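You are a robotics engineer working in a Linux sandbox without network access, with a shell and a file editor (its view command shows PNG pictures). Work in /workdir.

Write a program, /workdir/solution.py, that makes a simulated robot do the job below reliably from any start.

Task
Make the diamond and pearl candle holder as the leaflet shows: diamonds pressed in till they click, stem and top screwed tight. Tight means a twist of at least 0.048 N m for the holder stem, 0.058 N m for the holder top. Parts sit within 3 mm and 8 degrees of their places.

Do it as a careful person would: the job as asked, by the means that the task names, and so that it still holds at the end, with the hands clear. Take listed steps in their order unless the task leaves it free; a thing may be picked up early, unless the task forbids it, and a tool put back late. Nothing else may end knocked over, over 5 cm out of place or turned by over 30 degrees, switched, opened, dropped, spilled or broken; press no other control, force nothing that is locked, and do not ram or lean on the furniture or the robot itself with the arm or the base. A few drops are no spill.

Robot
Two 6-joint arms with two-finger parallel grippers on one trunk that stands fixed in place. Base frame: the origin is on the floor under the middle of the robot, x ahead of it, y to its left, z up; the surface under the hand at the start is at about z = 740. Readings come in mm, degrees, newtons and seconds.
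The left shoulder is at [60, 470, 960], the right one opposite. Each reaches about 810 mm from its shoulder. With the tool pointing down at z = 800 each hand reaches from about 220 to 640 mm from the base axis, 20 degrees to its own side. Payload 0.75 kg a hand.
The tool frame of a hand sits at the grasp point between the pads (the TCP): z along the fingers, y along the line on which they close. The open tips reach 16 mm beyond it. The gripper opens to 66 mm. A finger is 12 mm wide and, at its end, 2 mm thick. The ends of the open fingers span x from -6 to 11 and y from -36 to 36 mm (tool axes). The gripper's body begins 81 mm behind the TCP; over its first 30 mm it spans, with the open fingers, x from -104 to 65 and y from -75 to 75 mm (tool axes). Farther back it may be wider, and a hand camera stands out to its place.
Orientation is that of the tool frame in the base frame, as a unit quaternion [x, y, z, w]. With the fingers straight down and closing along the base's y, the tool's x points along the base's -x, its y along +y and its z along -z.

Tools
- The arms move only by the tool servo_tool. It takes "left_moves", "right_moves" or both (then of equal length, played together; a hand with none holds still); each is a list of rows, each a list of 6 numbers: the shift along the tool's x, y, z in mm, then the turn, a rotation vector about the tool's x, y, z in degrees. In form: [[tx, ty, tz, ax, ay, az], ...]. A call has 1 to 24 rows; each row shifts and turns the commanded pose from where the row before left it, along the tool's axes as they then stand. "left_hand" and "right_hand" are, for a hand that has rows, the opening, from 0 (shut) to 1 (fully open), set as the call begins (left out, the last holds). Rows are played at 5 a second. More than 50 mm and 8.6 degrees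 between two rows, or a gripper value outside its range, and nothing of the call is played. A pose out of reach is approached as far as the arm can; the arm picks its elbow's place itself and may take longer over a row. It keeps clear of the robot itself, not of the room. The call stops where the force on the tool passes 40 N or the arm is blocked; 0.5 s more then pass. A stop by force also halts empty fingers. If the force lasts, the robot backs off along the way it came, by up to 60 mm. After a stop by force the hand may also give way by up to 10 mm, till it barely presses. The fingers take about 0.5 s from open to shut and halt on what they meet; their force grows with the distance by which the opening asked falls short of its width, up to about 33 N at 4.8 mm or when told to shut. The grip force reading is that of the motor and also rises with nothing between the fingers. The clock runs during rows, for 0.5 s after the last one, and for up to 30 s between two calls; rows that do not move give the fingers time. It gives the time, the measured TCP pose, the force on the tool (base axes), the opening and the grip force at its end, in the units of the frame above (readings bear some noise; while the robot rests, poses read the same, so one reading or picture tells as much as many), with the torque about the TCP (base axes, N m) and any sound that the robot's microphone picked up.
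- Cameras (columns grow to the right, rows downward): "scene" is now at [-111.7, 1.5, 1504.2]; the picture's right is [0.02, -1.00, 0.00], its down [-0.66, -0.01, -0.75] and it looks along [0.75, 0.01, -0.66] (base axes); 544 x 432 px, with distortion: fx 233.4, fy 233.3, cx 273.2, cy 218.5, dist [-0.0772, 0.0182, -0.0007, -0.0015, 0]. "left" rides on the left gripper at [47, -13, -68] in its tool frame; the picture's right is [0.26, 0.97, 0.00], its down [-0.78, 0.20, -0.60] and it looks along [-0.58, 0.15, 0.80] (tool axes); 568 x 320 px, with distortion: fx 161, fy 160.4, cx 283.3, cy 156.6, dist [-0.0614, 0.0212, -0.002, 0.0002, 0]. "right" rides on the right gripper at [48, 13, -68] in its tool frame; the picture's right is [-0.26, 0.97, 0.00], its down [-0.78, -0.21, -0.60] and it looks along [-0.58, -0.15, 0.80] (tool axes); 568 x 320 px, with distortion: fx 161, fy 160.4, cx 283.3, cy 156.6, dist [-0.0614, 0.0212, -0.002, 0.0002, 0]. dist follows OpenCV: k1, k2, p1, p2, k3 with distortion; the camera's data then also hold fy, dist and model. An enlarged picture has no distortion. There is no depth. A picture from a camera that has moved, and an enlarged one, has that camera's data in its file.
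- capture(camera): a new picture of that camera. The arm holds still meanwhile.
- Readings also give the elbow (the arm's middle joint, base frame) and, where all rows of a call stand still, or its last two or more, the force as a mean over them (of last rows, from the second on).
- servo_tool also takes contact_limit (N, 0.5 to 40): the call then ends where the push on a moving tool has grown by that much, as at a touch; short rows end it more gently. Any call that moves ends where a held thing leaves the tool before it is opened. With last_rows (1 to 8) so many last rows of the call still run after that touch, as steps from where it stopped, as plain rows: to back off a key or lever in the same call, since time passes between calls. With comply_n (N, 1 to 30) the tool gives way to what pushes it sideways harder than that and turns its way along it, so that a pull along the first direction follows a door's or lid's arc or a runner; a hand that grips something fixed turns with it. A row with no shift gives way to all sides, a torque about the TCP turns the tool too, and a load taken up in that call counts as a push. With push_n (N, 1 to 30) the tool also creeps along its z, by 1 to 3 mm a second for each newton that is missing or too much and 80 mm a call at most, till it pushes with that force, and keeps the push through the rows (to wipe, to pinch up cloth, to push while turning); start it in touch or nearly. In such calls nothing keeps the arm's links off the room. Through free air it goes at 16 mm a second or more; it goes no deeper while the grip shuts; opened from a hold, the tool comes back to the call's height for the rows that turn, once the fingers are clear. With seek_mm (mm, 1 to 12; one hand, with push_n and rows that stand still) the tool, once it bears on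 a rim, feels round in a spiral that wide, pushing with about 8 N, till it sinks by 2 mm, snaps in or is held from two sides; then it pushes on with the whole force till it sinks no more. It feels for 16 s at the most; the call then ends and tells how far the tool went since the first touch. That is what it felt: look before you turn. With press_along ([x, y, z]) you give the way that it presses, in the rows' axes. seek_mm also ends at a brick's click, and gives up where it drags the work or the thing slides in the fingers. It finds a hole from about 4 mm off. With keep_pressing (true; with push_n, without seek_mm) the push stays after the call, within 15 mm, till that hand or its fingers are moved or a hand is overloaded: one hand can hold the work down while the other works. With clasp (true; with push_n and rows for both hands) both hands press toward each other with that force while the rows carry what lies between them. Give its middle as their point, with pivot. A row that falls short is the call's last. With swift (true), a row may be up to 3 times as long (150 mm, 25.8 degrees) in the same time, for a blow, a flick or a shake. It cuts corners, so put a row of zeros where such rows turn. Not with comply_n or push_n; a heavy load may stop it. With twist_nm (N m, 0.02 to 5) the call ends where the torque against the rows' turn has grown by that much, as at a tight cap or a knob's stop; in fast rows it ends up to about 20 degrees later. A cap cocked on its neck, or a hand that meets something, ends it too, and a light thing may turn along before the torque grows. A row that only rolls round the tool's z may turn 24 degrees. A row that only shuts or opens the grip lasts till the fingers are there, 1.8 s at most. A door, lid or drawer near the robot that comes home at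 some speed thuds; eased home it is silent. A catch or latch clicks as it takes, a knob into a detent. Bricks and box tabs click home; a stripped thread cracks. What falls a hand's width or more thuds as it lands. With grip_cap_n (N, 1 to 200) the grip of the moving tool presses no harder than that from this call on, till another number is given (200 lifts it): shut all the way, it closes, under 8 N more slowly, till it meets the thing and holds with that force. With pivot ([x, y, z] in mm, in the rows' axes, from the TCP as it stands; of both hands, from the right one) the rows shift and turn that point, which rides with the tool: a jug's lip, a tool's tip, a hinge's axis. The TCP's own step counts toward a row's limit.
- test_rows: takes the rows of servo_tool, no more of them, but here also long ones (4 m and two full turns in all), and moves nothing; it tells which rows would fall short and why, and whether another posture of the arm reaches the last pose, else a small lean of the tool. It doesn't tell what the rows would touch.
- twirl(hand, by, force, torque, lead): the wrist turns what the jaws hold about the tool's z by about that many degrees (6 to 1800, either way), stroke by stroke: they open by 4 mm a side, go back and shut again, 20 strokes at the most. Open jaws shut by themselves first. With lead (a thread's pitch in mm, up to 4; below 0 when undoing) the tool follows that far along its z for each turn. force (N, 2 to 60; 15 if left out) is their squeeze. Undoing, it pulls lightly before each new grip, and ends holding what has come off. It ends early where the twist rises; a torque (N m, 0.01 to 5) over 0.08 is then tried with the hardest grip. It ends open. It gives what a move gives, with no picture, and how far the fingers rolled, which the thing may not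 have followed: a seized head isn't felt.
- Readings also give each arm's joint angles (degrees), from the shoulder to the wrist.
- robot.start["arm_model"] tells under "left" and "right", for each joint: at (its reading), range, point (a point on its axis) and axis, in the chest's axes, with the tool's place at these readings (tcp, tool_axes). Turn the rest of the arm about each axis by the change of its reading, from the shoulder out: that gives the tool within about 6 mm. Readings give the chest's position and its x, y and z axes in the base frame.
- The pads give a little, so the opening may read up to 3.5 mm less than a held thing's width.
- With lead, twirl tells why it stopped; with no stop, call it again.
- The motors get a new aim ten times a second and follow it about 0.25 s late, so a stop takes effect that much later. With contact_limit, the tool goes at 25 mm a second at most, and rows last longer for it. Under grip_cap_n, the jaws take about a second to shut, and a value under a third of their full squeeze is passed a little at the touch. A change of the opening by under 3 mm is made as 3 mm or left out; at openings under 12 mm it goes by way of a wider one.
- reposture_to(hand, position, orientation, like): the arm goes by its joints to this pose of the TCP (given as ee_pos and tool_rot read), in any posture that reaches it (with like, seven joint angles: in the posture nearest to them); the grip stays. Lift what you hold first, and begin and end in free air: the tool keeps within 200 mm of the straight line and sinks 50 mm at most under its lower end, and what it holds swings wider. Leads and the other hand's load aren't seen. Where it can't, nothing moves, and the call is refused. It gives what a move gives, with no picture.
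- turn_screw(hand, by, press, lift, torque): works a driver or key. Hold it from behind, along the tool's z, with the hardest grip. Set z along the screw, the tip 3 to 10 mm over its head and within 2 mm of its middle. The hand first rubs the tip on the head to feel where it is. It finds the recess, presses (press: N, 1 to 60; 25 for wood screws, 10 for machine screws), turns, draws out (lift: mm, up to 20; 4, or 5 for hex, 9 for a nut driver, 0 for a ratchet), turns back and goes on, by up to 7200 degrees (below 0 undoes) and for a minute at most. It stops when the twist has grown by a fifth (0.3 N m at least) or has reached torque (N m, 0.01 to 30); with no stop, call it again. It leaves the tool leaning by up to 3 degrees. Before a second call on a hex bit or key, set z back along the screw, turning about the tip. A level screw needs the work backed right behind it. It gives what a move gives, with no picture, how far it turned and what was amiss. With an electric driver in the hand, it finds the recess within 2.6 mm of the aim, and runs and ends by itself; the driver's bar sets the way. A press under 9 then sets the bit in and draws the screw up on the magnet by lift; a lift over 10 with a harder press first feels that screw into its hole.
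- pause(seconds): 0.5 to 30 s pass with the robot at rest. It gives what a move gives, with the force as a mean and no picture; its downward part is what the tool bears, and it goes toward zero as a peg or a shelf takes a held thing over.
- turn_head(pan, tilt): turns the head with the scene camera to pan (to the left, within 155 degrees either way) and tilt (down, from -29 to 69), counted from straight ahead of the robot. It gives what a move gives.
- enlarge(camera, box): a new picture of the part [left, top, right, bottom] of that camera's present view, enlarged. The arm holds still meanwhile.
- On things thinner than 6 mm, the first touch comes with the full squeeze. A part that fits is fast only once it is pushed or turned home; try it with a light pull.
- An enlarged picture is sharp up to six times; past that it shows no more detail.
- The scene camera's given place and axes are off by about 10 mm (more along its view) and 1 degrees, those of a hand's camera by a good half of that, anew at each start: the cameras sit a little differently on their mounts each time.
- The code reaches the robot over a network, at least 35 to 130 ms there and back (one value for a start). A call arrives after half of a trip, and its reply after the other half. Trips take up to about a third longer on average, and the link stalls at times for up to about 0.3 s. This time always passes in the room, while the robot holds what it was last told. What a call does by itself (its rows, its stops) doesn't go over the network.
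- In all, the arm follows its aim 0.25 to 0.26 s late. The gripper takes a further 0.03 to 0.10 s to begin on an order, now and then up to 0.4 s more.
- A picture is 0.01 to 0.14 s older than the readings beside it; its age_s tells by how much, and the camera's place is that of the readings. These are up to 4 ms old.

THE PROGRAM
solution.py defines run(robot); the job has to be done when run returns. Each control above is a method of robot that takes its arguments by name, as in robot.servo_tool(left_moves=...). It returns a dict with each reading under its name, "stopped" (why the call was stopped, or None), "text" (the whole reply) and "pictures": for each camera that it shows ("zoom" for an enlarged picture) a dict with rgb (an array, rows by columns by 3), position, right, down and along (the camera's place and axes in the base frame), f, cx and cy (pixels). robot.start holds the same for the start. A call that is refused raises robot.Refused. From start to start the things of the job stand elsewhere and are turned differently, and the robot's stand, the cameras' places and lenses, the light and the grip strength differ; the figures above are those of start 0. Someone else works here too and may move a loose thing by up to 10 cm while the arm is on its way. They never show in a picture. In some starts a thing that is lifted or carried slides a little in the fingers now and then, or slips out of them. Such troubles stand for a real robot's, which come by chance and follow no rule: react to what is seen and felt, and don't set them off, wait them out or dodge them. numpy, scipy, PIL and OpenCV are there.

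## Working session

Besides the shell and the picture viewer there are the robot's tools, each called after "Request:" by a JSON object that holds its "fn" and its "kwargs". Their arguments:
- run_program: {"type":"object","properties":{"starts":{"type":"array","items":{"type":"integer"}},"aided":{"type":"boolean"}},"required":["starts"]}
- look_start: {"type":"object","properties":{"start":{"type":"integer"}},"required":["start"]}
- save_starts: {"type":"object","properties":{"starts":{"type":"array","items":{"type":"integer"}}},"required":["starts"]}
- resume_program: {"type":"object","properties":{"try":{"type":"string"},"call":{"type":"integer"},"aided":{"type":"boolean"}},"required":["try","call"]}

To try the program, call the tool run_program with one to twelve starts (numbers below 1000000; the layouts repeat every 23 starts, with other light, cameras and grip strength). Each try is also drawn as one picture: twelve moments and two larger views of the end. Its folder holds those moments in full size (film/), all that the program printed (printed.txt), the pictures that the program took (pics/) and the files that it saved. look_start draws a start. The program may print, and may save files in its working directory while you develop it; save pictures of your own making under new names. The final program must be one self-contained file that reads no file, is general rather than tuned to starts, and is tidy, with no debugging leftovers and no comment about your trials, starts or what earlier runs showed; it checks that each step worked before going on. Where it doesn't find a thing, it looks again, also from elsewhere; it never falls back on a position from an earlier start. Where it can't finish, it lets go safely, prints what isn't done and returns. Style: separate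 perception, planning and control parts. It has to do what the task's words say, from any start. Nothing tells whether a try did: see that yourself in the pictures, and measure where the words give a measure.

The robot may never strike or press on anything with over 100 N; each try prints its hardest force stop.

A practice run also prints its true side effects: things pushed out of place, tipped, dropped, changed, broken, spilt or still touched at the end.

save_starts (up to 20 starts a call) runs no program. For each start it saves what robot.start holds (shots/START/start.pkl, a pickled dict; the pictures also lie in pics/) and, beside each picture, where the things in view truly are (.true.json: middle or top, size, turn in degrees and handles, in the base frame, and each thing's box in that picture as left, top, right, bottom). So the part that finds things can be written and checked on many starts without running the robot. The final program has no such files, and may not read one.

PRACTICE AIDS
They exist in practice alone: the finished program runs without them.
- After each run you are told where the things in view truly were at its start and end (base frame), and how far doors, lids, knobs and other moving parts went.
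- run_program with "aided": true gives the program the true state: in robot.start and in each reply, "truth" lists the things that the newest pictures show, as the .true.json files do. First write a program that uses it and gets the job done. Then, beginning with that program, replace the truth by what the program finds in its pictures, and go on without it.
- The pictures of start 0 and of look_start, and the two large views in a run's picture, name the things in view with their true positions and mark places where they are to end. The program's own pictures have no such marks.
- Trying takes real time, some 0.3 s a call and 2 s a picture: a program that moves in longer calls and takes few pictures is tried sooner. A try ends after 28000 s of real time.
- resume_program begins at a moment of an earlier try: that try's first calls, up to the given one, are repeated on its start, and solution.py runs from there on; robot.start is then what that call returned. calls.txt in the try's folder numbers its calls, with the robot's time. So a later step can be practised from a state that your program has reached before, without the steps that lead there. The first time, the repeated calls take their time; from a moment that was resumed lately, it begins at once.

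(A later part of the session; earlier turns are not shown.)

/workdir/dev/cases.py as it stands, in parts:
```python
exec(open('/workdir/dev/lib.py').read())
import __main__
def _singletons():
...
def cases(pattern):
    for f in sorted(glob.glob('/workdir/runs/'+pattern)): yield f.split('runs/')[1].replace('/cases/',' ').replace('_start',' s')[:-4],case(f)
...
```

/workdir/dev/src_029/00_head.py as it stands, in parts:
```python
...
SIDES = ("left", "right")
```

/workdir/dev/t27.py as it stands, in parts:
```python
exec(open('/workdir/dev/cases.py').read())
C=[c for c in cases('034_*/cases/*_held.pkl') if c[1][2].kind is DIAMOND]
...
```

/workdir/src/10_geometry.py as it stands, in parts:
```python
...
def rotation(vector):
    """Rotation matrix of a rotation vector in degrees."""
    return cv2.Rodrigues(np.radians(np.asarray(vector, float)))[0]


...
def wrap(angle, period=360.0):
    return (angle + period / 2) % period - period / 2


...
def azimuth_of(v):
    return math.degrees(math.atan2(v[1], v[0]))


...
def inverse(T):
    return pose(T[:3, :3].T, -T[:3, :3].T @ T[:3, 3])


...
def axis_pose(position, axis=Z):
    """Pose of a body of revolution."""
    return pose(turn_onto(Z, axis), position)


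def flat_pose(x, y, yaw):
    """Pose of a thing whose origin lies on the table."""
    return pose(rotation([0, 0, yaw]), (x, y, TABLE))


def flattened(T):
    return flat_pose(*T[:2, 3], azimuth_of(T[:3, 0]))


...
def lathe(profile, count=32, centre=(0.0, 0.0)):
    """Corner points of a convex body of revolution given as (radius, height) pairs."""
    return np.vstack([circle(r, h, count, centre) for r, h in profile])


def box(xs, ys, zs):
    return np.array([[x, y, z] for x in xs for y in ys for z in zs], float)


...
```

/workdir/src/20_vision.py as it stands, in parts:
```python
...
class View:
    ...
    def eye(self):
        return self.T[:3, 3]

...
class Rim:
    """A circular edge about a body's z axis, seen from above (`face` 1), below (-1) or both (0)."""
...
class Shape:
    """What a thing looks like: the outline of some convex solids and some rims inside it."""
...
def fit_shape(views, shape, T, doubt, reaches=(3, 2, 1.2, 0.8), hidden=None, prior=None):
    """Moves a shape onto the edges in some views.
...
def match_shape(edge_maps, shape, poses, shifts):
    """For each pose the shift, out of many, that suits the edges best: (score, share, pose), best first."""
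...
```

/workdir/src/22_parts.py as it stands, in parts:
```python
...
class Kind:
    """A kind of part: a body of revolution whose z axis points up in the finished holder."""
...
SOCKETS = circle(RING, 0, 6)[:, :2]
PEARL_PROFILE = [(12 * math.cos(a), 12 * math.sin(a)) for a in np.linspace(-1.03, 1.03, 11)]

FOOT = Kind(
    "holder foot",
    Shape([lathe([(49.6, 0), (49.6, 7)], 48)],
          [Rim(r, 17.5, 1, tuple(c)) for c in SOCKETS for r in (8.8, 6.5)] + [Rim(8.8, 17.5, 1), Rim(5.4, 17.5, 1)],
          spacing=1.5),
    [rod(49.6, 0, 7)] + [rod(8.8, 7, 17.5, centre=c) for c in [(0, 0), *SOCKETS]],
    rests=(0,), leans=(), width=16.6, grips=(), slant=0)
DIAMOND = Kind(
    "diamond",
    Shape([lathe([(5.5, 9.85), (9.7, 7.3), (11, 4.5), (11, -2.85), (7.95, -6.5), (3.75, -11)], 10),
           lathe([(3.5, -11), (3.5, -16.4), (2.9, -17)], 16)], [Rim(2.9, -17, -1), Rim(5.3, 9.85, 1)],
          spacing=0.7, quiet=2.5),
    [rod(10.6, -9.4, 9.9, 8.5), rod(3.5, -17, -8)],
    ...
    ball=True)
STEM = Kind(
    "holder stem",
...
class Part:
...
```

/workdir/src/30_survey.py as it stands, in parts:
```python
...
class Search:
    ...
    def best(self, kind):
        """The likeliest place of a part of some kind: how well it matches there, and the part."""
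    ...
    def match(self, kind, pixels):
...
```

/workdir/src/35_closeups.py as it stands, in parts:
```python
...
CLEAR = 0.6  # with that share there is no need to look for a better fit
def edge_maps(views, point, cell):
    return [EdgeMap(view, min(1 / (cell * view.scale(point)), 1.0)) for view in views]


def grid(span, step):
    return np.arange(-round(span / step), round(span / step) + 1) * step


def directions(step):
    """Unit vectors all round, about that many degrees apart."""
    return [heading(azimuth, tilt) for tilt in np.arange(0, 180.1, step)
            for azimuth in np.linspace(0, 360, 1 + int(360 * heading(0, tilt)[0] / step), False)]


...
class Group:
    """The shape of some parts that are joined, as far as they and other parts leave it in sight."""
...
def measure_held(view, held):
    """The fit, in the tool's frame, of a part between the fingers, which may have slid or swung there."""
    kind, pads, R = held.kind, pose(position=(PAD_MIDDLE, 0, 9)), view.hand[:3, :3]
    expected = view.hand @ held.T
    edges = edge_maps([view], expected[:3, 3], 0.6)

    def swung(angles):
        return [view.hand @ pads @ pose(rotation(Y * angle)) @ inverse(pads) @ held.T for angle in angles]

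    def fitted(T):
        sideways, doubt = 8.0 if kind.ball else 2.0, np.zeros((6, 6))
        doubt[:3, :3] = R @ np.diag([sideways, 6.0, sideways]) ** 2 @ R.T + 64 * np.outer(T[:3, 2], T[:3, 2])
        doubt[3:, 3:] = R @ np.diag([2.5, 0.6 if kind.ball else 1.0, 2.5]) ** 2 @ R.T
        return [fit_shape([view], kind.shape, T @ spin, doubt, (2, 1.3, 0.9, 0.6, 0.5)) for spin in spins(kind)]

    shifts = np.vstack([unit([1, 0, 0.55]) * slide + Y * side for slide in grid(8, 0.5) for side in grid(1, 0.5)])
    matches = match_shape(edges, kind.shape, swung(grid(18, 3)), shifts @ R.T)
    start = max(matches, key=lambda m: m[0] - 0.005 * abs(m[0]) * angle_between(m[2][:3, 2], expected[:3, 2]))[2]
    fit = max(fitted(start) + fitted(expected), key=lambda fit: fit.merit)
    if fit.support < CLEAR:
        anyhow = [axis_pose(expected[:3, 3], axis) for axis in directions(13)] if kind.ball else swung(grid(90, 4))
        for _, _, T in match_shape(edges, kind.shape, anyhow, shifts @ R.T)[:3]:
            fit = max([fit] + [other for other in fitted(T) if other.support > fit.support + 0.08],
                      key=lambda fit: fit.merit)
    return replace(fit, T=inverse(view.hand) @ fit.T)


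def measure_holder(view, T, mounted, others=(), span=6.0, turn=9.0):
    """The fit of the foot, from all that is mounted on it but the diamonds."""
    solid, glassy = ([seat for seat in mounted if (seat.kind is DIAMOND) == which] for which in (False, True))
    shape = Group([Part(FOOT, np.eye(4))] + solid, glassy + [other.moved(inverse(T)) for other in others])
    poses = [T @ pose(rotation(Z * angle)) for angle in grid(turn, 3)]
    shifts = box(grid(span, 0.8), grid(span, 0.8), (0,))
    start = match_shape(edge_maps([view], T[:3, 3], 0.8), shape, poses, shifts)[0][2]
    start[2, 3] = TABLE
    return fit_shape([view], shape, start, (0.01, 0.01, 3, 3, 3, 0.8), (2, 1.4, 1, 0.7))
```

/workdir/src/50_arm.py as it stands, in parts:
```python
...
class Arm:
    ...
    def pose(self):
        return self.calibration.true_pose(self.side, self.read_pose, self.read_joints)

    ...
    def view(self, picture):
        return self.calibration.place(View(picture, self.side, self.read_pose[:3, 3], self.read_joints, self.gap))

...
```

```bash
cd /workdir; python3 - <<'EOF'
p='/workdir/src/35_closeups.py'; s=open(p).read()
a=s.index('    if fit.support < CLEAR:')
s=s[:a]+'''    if fit.support < CLEAR:
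        anyhow = [axis_pose(fit.T[:3, 3], axis) for axis in directions(13)] if kind.ball else swung(grid(90, 4))
        others = [other for match in match_shape(edges, kind.shape, anyhow, shifts @ R.T)[:5] for other in fitted(match[2])]
        fit = max([fit] + [other for other in others if other.merit > fit.merit + 15], key=lambda fit: fit.merit)
    return replace(fit, T=inverse(view.hand) @ fit.T)


def measure_holder(view, T, mounted, others=(), span=7.0, turn=0.0):
    """The fit of the foot with all that is mounted on it; it may have moved and turned by up to so much."""
    parts = [Part(SET_DIAMOND if seat.kind is DIAMOND else seat.kind, seat.T) for seat in mounted]
    shape = Group([Part(FOOT, np.eye(4))] + parts, [other.moved(inverse(T)) for other in others])
    poses = [flattened(T) @ pose(rotation(Z * angle)) for angle in grid(turn, 3)]
    shifts = box(grid(span, 0.8), grid(span, 0.8), (0,))
    starts = [match[2] for match in match_shape(edge_maps([view], T[:3, 3], 0.8), shape, poses, shifts)[:2]]
    doubt = (0.01, 0.01, 3 if turn else 0.3, 3, 3, ZD)
    fits = [fit_shape([view], shape, start, doubt, (2, 1.4, 1, 0.7)) for start in starts + [flattened(T)]]
    return max(fits, key=lambda fit: fit.merit)
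ZD=0.8


'''
open(p,'w').write(s)
p='/workdir/src/22_parts.py'; s=open(p).read()
s=s.replace('''DIAMOND = Kind(
    "diamond",
    Shape([lathe([(5.5, 9.85), (9.7, 7.3), (11, 4.5), (11, -2.85), (7.95, -6.5), (3.75, -11)], 10),
           lathe(''','''DIAMOND = Kind(
    "diamond",
    Shape([lathe(DIAMOND_PROFILE, 10), lathe(''')
s=s.replace('''PEARL_PROFILE =''','''DIAMOND_PROFILE = np.array([(5.5, 9.85), (9.7, 7.3), (11, 4.5), (11, -2.85), (7.95, -6.5), (3.75, -11)])
PEARL_PROFILE =''')
s=s.replace('''[(3.5, -11), (3.5, -16.4), (2.9, -17)], 16)], [Rim(2.9, -17, -1), Rim(5.3, 9.85, 1)],
          spacing''','''[(3.5, -11), (3.5, -16.4), (2.9, -17)], 16)],
          [Rim(2.9, -17, -1), Rim(5.3, 9.85, 1)], spacing''')
s=s.replace('''STEM = Kind(''','''SET_DIAMOND = replace(DIAMOND, shape=Shape([lathe(DIAMOND_PROFILE[:-1] * [0.98, 1], 24)]))  # whatever its spin
STEM = Kind(''')
open(p,'w').write(s)
EOF
cat > dev/t28.py <<'EOF'
exec(open('/workdir/dev/cases.py').read())
C=[]
for n,(name,fit,part,views,scene,truth,helds) in cases('034_*/cases/*_holder.pkl'):
    t=[t for t in truth if t['name']=='holder foot'][0]; v=views[0]; arm=SIDES.index(v.camera)
    yaw=azimuth_of(part.T[:3,0]); yaw+=wrap(t['yaw']-yaw,60)
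    off={('3','left'):(-.5,-.3),('3','right'):(0,-1.8),('0','left'):(1.6,-2.4),('0','right'):(2.2,.3)}[n[5],v.camera]
    C.append((n,v,flat_pose(t['centre'][0]+off[0],t['centre'][1]+off[1],yaw),scene.mounted,[helds[arm].moved(v.hand)] if helds[arm] else [],fit.support))
def setfoot(p):
    FOOT.shape=Shape([lathe([(p['r0'],0),(p['r1'],p['h1']),(p['r2'],p['h2'])],48)],[Rim(r,p['h'],1,tuple(c)) for c in SOCKETS for r in (p['ro'],p['ri'])]+[Rim(p['co'],p['h'],1),Rim(p['ci'],p['h'],1)],spacing=1.5)
def quick(c):
    n,v,T,m,o,_=c; parts=[Part(SET_DIAMOND if s.kind is DIAMOND else s.kind,s.T) for s in m]
    return fit_shape([v],Group([Part(FOOT,np.eye(4))]+parts,[x.moved(inverse(T)) for x in o]),T,(.01,.01,1,3,3,1.5),(1.4,1,.7))
if __name__=='__main__':
    p=dict(r0=49,r1=49.6,h1=3,r2=46.5,h2=8,h=17.5,ro=8.8,ri=6.5,co=8.8,ci=5.4); st=dict(r0=.6,r1=.3,h1=1,r2=.6,h2=.7,h=.5,ro=.2,ri=.2,co=.3,ci=.3)
    setfoot(p); S=[list(c) for c in C[::2]]
    def ev(up=False):
        setfoot(p); F=[quick(c) for c in S]
        if up:
            for c,f in zip(S,F): c[2]=f.T
        return np.mean([f.support for f in F]),np.mean([f.T[2,3] for f in F])
    ev(1); best=ev(1); print(len(S),best)
    for rnd in range(2):
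        for k in p:
            for sg in(1,-1):
                moved=False
                while 1:
                    p[k]+=sg*st[k]/(1+rnd); e=ev()
                    if e[0]>best[0]+.0005: best=ev(1); moved=True
                    else: p[k]-=sg*st[k]/(1+rnd); break
                if moved: break
        print(best,{k:round(v,2) for k,v in p.items()},flush=True)
EOF
time python3 dev/t28.py
```

```text
26 (np.float64(0.5357215949777785), np.float64(739.6169339999641))
(np.float64(0.5829694356421045), np.float64(738.9013129105551)) {'r0': 47.2, 'r1': 50.5, 'h1': 4.0, 'r2': 47.1, 'h2': 8.0, 'h': 17.5, 'ro': 8.8, 'ri': 6.5, 'co': 8.8, 'ci': 5.7}
(np.float64(0.590728406362229), np.float64(738.9713027571985)) {'r0': 47.2, 'r1': 50.35, 'h1': 4.0, 'r2': 47.1, 'h2': 8.0, 'h': 17.75, 'ro': 8.7, 'ri': 6.4, 'co': 8.8, 'ci': 5.7}
real	0m49.200s
user	0m47.912s
sys	0m1.022s
```

```bash
cd /workdir; ls; wc -l src/*; cat dev/build.sh; ls dev
```

```text
__pycache__
dev
pics
runs
shots
solution.py
src
start0
    15 src/00_head.py
   224 src/10_geometry.py
    55 src/15_hand.py
   399 src/20_vision.py
   243 src/22_parts.py
   140 src/25_calibration.py
   174 src/30_survey.py
   133 src/35_closeups.py
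   106 src/40_routes.py
   318 src/45_grasps.py
   193 src/50_arm.py
   193 src/60_rig.py
   240 src/70_handling.py
   127 src/90_job.py
  2560 total
#!/bin/bash
# dev build: dev/build.sh [RUN/stepNN.pkl]
cd /workdir; { cat src/*.py dev/devlib.py dev/devrun.py; echo "RESUME='$1'"; [ -n "$2" ] && cat $2; } > solution.py; python3 -m py_compile solution.py; python3 -m pyflakes solution.py 2>/dev/null | grep -v "redefinition\|imported but"
build.sh
cam.py
cases.py
data.py
devlib.py
devrun.py
e1.py
e10.py
e11.py
e12.py
e13.py
e14.py
e15.py
e16.py
e17.py
e18.py
e19.py
e2.py
e20.py
e21.py
e22.py
e23.py
e24.py
e25.py
e3.py
e4.py
e5.py
e6.py
e7.py
e8.py
e9.py
ex.py
fit2.py
fit3.py
fit4.py
fit5.py
fitcal.py
jlog.py
kin.py
lib.py
mk.sh
plot.py
servo.py
src_029
t1.py
t10.py
t11.py
t12.py
t13.py
t14.py
t15.py
t16.py
t17.py
t18.py
t19.py
t2.py
t20.py
t21.py
t22.py
t23.py
t25.py
t26.py
t27.py
t28.py
t3.py
t4.py
t5.py
t6.py
t7.py
t8.py
t9.py
tile.py
xb.sh
xlib.py
yb.sh
```

```bash
cd /workdir; cat src/00_head* src/22_parts* src/35_closeups*
```

```text
"""Assembles the diamond and pearl candle holder."""

import math
from dataclasses import dataclass, field, replace
from functools import cached_property, lru_cache

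import cv2
import numpy as np
from scipy.spatial.transform import Rotation

TABLE = 740.0
CHEST = 960.0
SIDES = ("left", "right")


# ======================================================================================
# The things of the job
# ======================================================================================


@dataclass(eq=False)
class Stand:
    name: str
    half: tuple

    @cached_property
    def shape(self):
        x, y, z = self.half
        return Shape([box((-x, x), (-y, y), (0, 2 * z))], contrast=1, spacing=4.0)

    def solid(self, T):
        return Solid(shifted(T, Z * self.half[2]), self.half)


DIAMOND_STAND = Stand("diamond stand", (84.65, 79.65, 7.5))
PEARL_STAND = Stand("pearl stand", (99.6, 99.6, 6.0))
STANDS = (DIAMOND_STAND, PEARL_STAND)
STAND_HOLES = box((-55, -5, 5, 55), (-52, 0, 52), (15,))  # of the diamond stand, whichever way round it is


@dataclass(eq=False)
class Kind:
    """A kind of part: a body of revolution whose z axis points up in the finished holder."""

    name: str
    shape: Shape
    bulk: list
    rests: tuple  # tilts of its axis in which it stays on a table
    leans: tuple  # other tilts in which it may be found
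    width: float  # the opening that the fingers read when they hold it
    grips: tuple  # where to hold it, best first: a height on its axis and a depth along the tool's z
    slant: float  # how far the hand may lean to mount it
    squeeze: float = 200.0
    hue: str = ""
    two_ended: bool = False
    ball: bool = False
    clear: bool = False  # only the first of its solids hides what is behind it

    @cached_property
    def spheres(self):
        return np.vstack([solid.spheres() for solid in self.bulk])

    @cached_property
    def radius(self):
        return float((np.linalg.norm(self.spheres[:, :3], axis=1) + self.spheres[:, 3]).max())

    def height(self, tilt):
        """Of its origin over the plane on which it lies with that tilt."""
        return float((self.spheres[:, 3] - self.spheres[:, :3] @ heading(0, tilt)).max())

    def orientations(self, step):
        """Ways in which it may lie, so close together that its far end moves by about `step` between them."""
        if self is FOOT:
            return [rotation(Z * spin) for spin in np.arange(0, 60, math.degrees(step / RING))]
        return [turn_onto(Z, heading(azimuth, tilt)) for tilt in self.rests + self.leans
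                for azimuth in np.linspace(0, 360, 1 + int(2 * np.pi * self.radius * heading(0, tilt)[0] / step), False)]


RING = 31.0
SOCKETS = circle(RING, 0, 6)[:, :2]
DIAMOND_PROFILE = np.array([(5.5, 9.85), (9.7, 7.3), (11, 4.5), (11, -2.85), (7.95, -6.5), (3.75, -11)])
PEARL_PROFILE = [(12 * math.cos(a), 12 * math.sin(a)) for a in np.linspace(-1.03, 1.03, 11)]

FOOT = Kind(
    "holder foot",
    Shape([lathe([(49.6, 0), (49.6, 7)], 48)],
          [Rim(r, 17.5, 1, tuple(c)) for c in SOCKETS for r in (8.8, 6.5)] + [Rim(8.8, 17.5, 1), Rim(5.4, 17.5, 1)],
          spacing=1.5),
    [rod(49.6, 0, 7)] + [rod(8.8, 7, 17.5, centre=c) for c in [(0, 0), *SOCKETS]],
    rests=(0,), leans=(), width=16.6, grips=(), slant=0)
DIAMOND = Kind(
    "diamond",
    Shape([lathe(DIAMOND_PROFILE, 10), lathe([(3.5, -11), (3.5, -16.4), (2.9, -17)], 16)],
          [Rim(2.9, -17, -1), Rim(5.3, 9.85, 1)], spacing=0.7, quiet=2.5),
    [rod(10.6, -9.4, 9.9, 8.5), rod(3.5, -17, -8)],
    rests=(63, 90, 180), leans=(0, 30, 115, 140), width=20.0, grips=((0.8, 8), (0.8, 10), (0.8, 11.5)), slant=34,
    ball=True)
SET_DIAMOND = replace(DIAMOND, shape=Shape([lathe(DIAMOND_PROFILE[:-1] * [0.98, 1], 24)]))  # whatever its spin
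STEM = Kind(
    "holder stem",
    Shape([lathe([(9.05, -37), (9.05, -27.1)], 24), lathe([(3.9, -27.1), (3.9, 43.5), (2.9, 44.5)], 16)],
          [Rim(9.05, -27.1, 1), Rim(2.9, 44.5, 1)], spacing=1.0),
    [rod(3.9, -44.5, 44.5), rod(9, -37, -27)],
    rests=(94,), leans=(0, 80, 105), width=6.7, grips=((24, 8), (24, 12), (10, 12.5)), slant=66)
WHITE_PEARL = Kind(
    "white pearl",
    Shape([lathe(PEARL_PROFILE)], [Rim(5.8, 10.3, 1), Rim(5.8, -10.3, -1)], spacing=0.8),
    [rod(11.7, -10.3, 10.3, 9)],
    rests=(0, 67, 90), leans=(22, 45), width=21.8, grips=((0, 8), (0, 10), (0, 11.5)), slant=32, hue="cream",
    two_ended=True, ball=True)
PINK_PEARL = replace(WHITE_PEARL, name="pink pearl", hue="pink")
TOP = Kind(
    "holder top",
    Shape([lathe([(23, -3.7), (23, 23.5)], 40)],
          [Rim(23, 23.5, 1), Rim(20.6, 23.5, 1), Rim(20.6, -5.5, 1), Rim(26.4, -3.7, 1), Rim(8.2, -10.7, 1),
           Rim(4.25, -10.7, 1)]),
    [rod(8.3, -24, -7), rod(26.4, -7, -3.7), rod(23, -4, 24)],
    rests=(0, 45, 97, 180), leans=(20, 65), width=45.1, grips=((14, 6), (14, 10), (10, 10)), slant=30, squeeze=15,
    clear=True)
BAND = Kind(
    "pearl band",
    Shape([lathe([(25.8, -6.5), (28.3, -4.5), (28.3, 4.5), (25.8, 6.5)], 40)],
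          [Rim(23.7, 6.5, 1), Rim(23.7, -6.5, 1), Rim(23.7, 6.5, -1), Rim(23.7, -6.5, -1)]),
    [rod(28.3, -6.7, 6.7, bore=23.7)],
    rests=(0,), leans=(10, 20, 30, 90), width=55.9, grips=((0, 9), (0, 10.5), (0, 12)), slant=22, squeeze=12,
    hue="cream", two_ended=True)
CANDLE = Kind(
    "candle",
    Shape([lathe([(17.2, -19.75), (18, -19), (18, 19), (17.2, 19.75)], 40), lathe([(1.5, 21), (4, 26), (0.6, 35)], 12)],
          [Rim(17.2, 19.75, 1), Rim(17.2, -19.75, -1)], spacing=1.0),
    [rod(18, -19.75, 19.75), rod(4, 19, 35)],
    rests=(0, 90), leans=(20, 70, 110), width=34.8, grips=((16, 12), (8, 10), (0, 10)), slant=22, squeeze=12,
    hue="purple")


@dataclass(eq=False)
class Part:
    kind: Kind
    T: np.ndarray

    @property
    def position(self):
        return self.T[:3, 3]

    @property
    def axis(self):
        return self.T[:3, 2]

    def moved(self, T):
        return Part(self.kind, T @ self.T)

    def solids(self, padding=0.0):
        return [solid.moved(self.T, padding) for solid in self.kind.bulk]

    def screens(self):
        """The solids that hide what is behind them."""
        return self.solids()[:1 if self.kind.clear else None]

    def spheres(self):
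        return np.c_[transform(self.T, self.kind.spheres[:, :3]), self.kind.spheres[:, 3]]

    def lowest(self):
        spheres = self.spheres()
        return float((spheres[:, 2] - spheres[:, 3]).min())

    def outline(self, margin=0.0):
        """Points whose convex hull holds the part."""
        spheres = self.spheres()
        return np.vstack([spheres[:, :3] + way * (spheres[:, 3:] + margin) for way in (X, Y, Z, -X, -Y, -Z)])


@dataclass(eq=False)
class Seat(Part):
    """A part's place in the foot's frame."""

    mouth: float  # height at which the part's lower end first meets the holder
    proud: float  # how far above its place the part is let go

    @property
    def entry(self):
        """How far above its place the part first meets the holder."""
        return self.mouth + self.kind.height(0) - self.T[2, 3]


DIAMOND_SEATS = [Seat(DIAMOND, pose(position=(*centre, 26.5)), 17.5, 1.3) for centre in SOCKETS]
STEM_SEAT, *PEARL_SEATS, TOP_SEAT, BAND_SEAT, CANDLE_SEAT = (
    Seat(kind, pose(position=Z * height), mouth, proud) for kind, height, mouth, proud in (
        (STEM, 54.2, 17.5, 3.8),
        (WHITE_PEARL, 38.0, 99.0, 1.5),
        (PINK_PEARL, 59.0, 99.0, 1.5),
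        (WHITE_PEARL, 80.0, 99.0, 1.5),
        (TOP, 114.0, 99.0, 4.0),
        (BAND, 117.0, 138.0, 1.5),
        (CANDLE, 129.75, 138.0, 1.2),
    ))
SEATS = [*DIAMOND_SEATS, STEM_SEAT, *PEARL_SEATS, TOP_SEAT, BAND_SEAT, CANDLE_SEAT]  # in the leaflet's order


@dataclass
class Thread:
    """How a part is screwed on."""

    grip: np.ndarray  # where its origin lies in the tool's frame
    gap: float  # the opening between strokes
    squeeze: float
    push: float  # keeps the foot from turning along
    seated: float  # the twist, in N m, that shows that it has run home
    tight: float  # the twist with which it is then tightened
    extra: float  # degrees of a last turn, for good measure


THREADS = {
    STEM: Thread(np.array([PAD_MIDDLE, 0, 21]), 26, 200, 12, 0.05, 0.06, 25),
    TOP: Thread(np.array([0.0, 0, 21]), 60, 20, 10, 0.05, 0.09, 6),
}
PITCH = 1.25


@dataclass
class Scene:
    """What is known to be on the table."""

    stands: dict
    walls: list
    foot: Part = None
    displaced: bool = False  # the foot has been found in a new place, and it is not yet known which way round
    mounted: list = field(default_factory=list)
    loose: list = field(default_factory=list)
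    pegs: list = field(default_factory=list)
    dismissed: list = field(default_factory=list)  # parts that a closer look did not bear out

    def holder(self):
        return [self.foot] + [seat.moved(self.foot.T) for seat in self.mounted] if self.foot else []

    def solids(self, without=(), padding=3.0):
        parts = [part for part in self.loose if part not in without]
        holder = [] if self.foot in without else self.holder()
        return (self.walls + self.pegs + [stand.solid(T) for stand, T in self.stands.items()]
                + [solid for part in parts for solid in part.solids(padding)]
                + [solid for part in holder for solid in part.solids()])

    def level(self, point):
        """Height of the table or stand under a point."""
        tops = [TABLE + 2 * stand.half[2] for stand, T in self.stands.items()
                if np.all(np.abs(transform(inverse(T), point)[:2]) < stand.half[:2])]
        return max(tops, default=TABLE)

    def room(self, points, without=()):
        """How far some points are from the nearest thing."""
        return np.min([solid.distance(points) for solid in self.solids(without)], axis=0)

    def place(self, seat):
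        return transform(self.foot.T, seat.position)

    def free_seats(self, kind):
        return [seat for seat in SEATS if seat.kind is kind and seat not in self.mounted]


# ======================================================================================
# Perception: exact poses, from the hands' cameras
# ======================================================================================

SURE = 0.4  # share of an outline that has to lie on edges for a part to count as seen
CLEAR = 0.6  # with that share there is no need to look for a better fit


def edge_maps(views, point, cell):
    return [EdgeMap(view, min(1 / (cell * view.scale(point)), 1.0)) for view in views]


def grid(span, step):
    return np.arange(-round(span / step), round(span / step) + 1) * step


def directions(step):
    """Unit vectors all round, about that many degrees apart."""
    return [heading(azimuth, tilt) for tilt in np.arange(0, 180.1, step)
            for azimuth in np.linspace(0, 360, 1 + int(360 * heading(0, tilt)[0] / step), False)]


def spins(kind):
    """Turns about its own axis after which a part looks different."""
    return [pose(rotation(Z * spin)) for spin in ((0, 9, 18, 27) if kind is DIAMOND else (0,))]


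def blocked(eye, points, solids):
    """Which points some solids hide."""
    length = np.linalg.norm(eye - points, axis=1)
    rays, hidden = (eye - points) / length[:, None], np.zeros(len(points), bool)
    for solid in solids:
        size = math.hypot(solid.half[0], solid.half[2]) + solid.padding + 1
        offset = solid.T[:3, 3] - points
        along = (offset * rays).sum(1)
        near = np.nonzero((offset**2).sum(1) - along**2 < size**2)[0]
        steps = np.clip(along[near, None] + grid(size, 2.5), 0.5, length[near, None])
        samples = points[near, None] + rays[near, None] * steps[..., None]
        hidden[near] |= (solid.distance(samples.reshape(-1, 3)).reshape(steps.shape) < 1.0).any(1)
    return hidden


@dataclass
class Group:
    """The shape of some parts that are joined, as far as they and other parts leave it in sight."""

    parts: list
    others: list
    quiet: float = 0.0

    def contour(self, view, T):
        eye, pieces = transform(inverse(T), view.eye), []
        for part in self.parts:
            contour = part.kind.shape.contour(view, T @ part.T)
            contour.points = transform(part.T, contour.points)
            screens = [solid for other in self.parts + self.others if other is not part for solid in other.screens()]
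            pieces.append(contour.where(~blocked(eye, contour.points, screens)))
        return Contour(*map(np.concatenate, zip(*[vars(piece).values() for piece in pieces])))


def measure_part(views, part, scene, span=13.0):
    """The fit of a part that is only roughly placed, from views in different directions."""
    kind, cell = part.kind, float(np.clip(part.kind.radius / 30, 0.55, 1.0))
    orientations = kind.orientations(max(4.2, kind.radius / 7))
    heights = grid(12, 1.0) if len(views) > 1 else (0,)
    shifts = box(grid(span, cell * 1.3), grid(span, cell * 1.3), heights)
    lowest = TABLE + min(map(kind.height, kind.rests)) - 3
    shifts = shifts[part.position[2] + shifts[:, 2] > min(lowest, part.position[2] - 1)]
    matches = match_shape(edge_maps(views, part.position, cell), kind.shape,
                          [pose(R, part.position) for R in orientations], shifts)
    starts, turning = [T for score, _, T in matches[:3] if score >= 0.93 * matches[0][0]] or [matches[0][2]], 10.0
    holes = transform(scene.stands[DIAMOND_STAND], STAND_HOLES)
    if kind in (DIAMOND, STEM) and np.linalg.norm((holes - starts[0][:3, 3])[:, :2], axis=1).min() < 4:
        starts, turning = [next(T for _, _, T in matches if T[2, 2] > 0.99)], 0.3
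    doubt, reaches = (turning, turning, 10, 3, 3, 3), np.array([3, 2, 1.3, 1]) * cell
    return max((fit_shape(views, kind.shape, T @ spin, doubt, reaches) for T in starts for spin in spins(kind)),
               key=lambda fit: fit.merit)


def is_pink(view, part):
    red, green, _ = np.median(view.rgb[silhouette(view, part.outline(-3))], axis=0)
    return red > 1.28 * green


def confirm_part(view, part, others=(), spread=1.5):
    """The fit of a part that is expected at a certain pose."""
    shape = Group([Part(part.kind, np.eye(4))], [other.moved(inverse(part.T)) for other in others])
    shifts = box(grid(2.5 * spread, 0.6), grid(2.5 * spread, 0.6), (0,))
    T = match_shape(edge_maps([view], part.position, 0.6), shape, [part.T], shifts)[0][2]
    doubt = (1, 1, 8, spread, spread, 0.5)
    return max((fit_shape([view], shape, T @ spin, doubt, (1.5, 1, 0.7), prior=part.T @ spin) for spin in spins(part.kind)),
               key=lambda fit: fit.merit)


def measure_held(view, held):
    """The fit, in the tool's frame, of a part between the fingers, which may have slid or swung there."""
    kind, pads, R = held.kind, pose(position=(PAD_MIDDLE, 0, 9)), view.hand[:3, :3]
    expected = view.hand @ held.T
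    edges = edge_maps([view], expected[:3, 3], 0.6)

    def swung(angles):
        return [view.hand @ pads @ pose(rotation(Y * angle)) @ inverse(pads) @ held.T for angle in angles]

    def fitted(T):
        sideways, doubt = 8.0 if kind.ball else 2.0, np.zeros((6, 6))
        doubt[:3, :3] = R @ np.diag([sideways, 6.0, sideways]) ** 2 @ R.T + 64 * np.outer(T[:3, 2], T[:3, 2])
        doubt[3:, 3:] = R @ np.diag([2.5, 0.6 if kind.ball else 1.0, 2.5]) ** 2 @ R.T
        return [fit_shape([view], kind.shape, T @ spin, doubt, (2, 1.3, 0.9, 0.6, 0.5)) for spin in spins(kind)]

    shifts = np.vstack([unit([1, 0, 0.55]) * slide + Y * side for slide in grid(8, 0.5) for side in grid(1, 0.5)])
    matches = match_shape(edges, kind.shape, swung(grid(18, 3)), shifts @ R.T)
    start = max(matches, key=lambda m: m[0] - 0.005 * abs(m[0]) * angle_between(m[2][:3, 2], expected[:3, 2]))[2]
    fit = max(fitted(start) + fitted(expected), key=lambda fit: fit.merit)
    if fit.support < CLEAR:
        anyhow = [axis_pose(fit.T[:3, 3], axis) for axis in directions(13)] if kind.ball else swung(grid(90, 4))
        others = [other for match in match_shape(edges, kind.shape, anyhow, shifts @ R.T)[:5] for other in fitted(match[2])]
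        fit = max([fit] + [other for other in others if other.merit > fit.merit + 15], key=lambda fit: fit.merit)
    return replace(fit, T=inverse(view.hand) @ fit.T)


def measure_holder(view, T, mounted, others=(), span=7.0, turn=0.0):
    """The fit of the foot with all that is mounted on it; it may have moved and turned by up to so much."""
    parts = [Part(SET_DIAMOND if seat.kind is DIAMOND else seat.kind, seat.T) for seat in mounted]
    shape = Group([Part(FOOT, np.eye(4))] + parts, [other.moved(inverse(T)) for other in others])
    poses = [flattened(T) @ pose(rotation(Z * angle)) for angle in grid(turn, 3)]
    shifts = box(grid(span, 0.8), grid(span, 0.8), (0,))
    starts = [match[2] for match in match_shape(edge_maps([view], T[:3, 3], 0.8), shape, poses, shifts)[:2]]
    doubt = (0.01, 0.01, 3 if turn else 0.3, 3, 3, ZD)
    fits = [fit_shape([view], shape, start, doubt, (2, 1.4, 1, 0.7)) for start in starts + [flattened(T)]]
    return max(fits, key=lambda fit: fit.merit)
ZD=0.8
```

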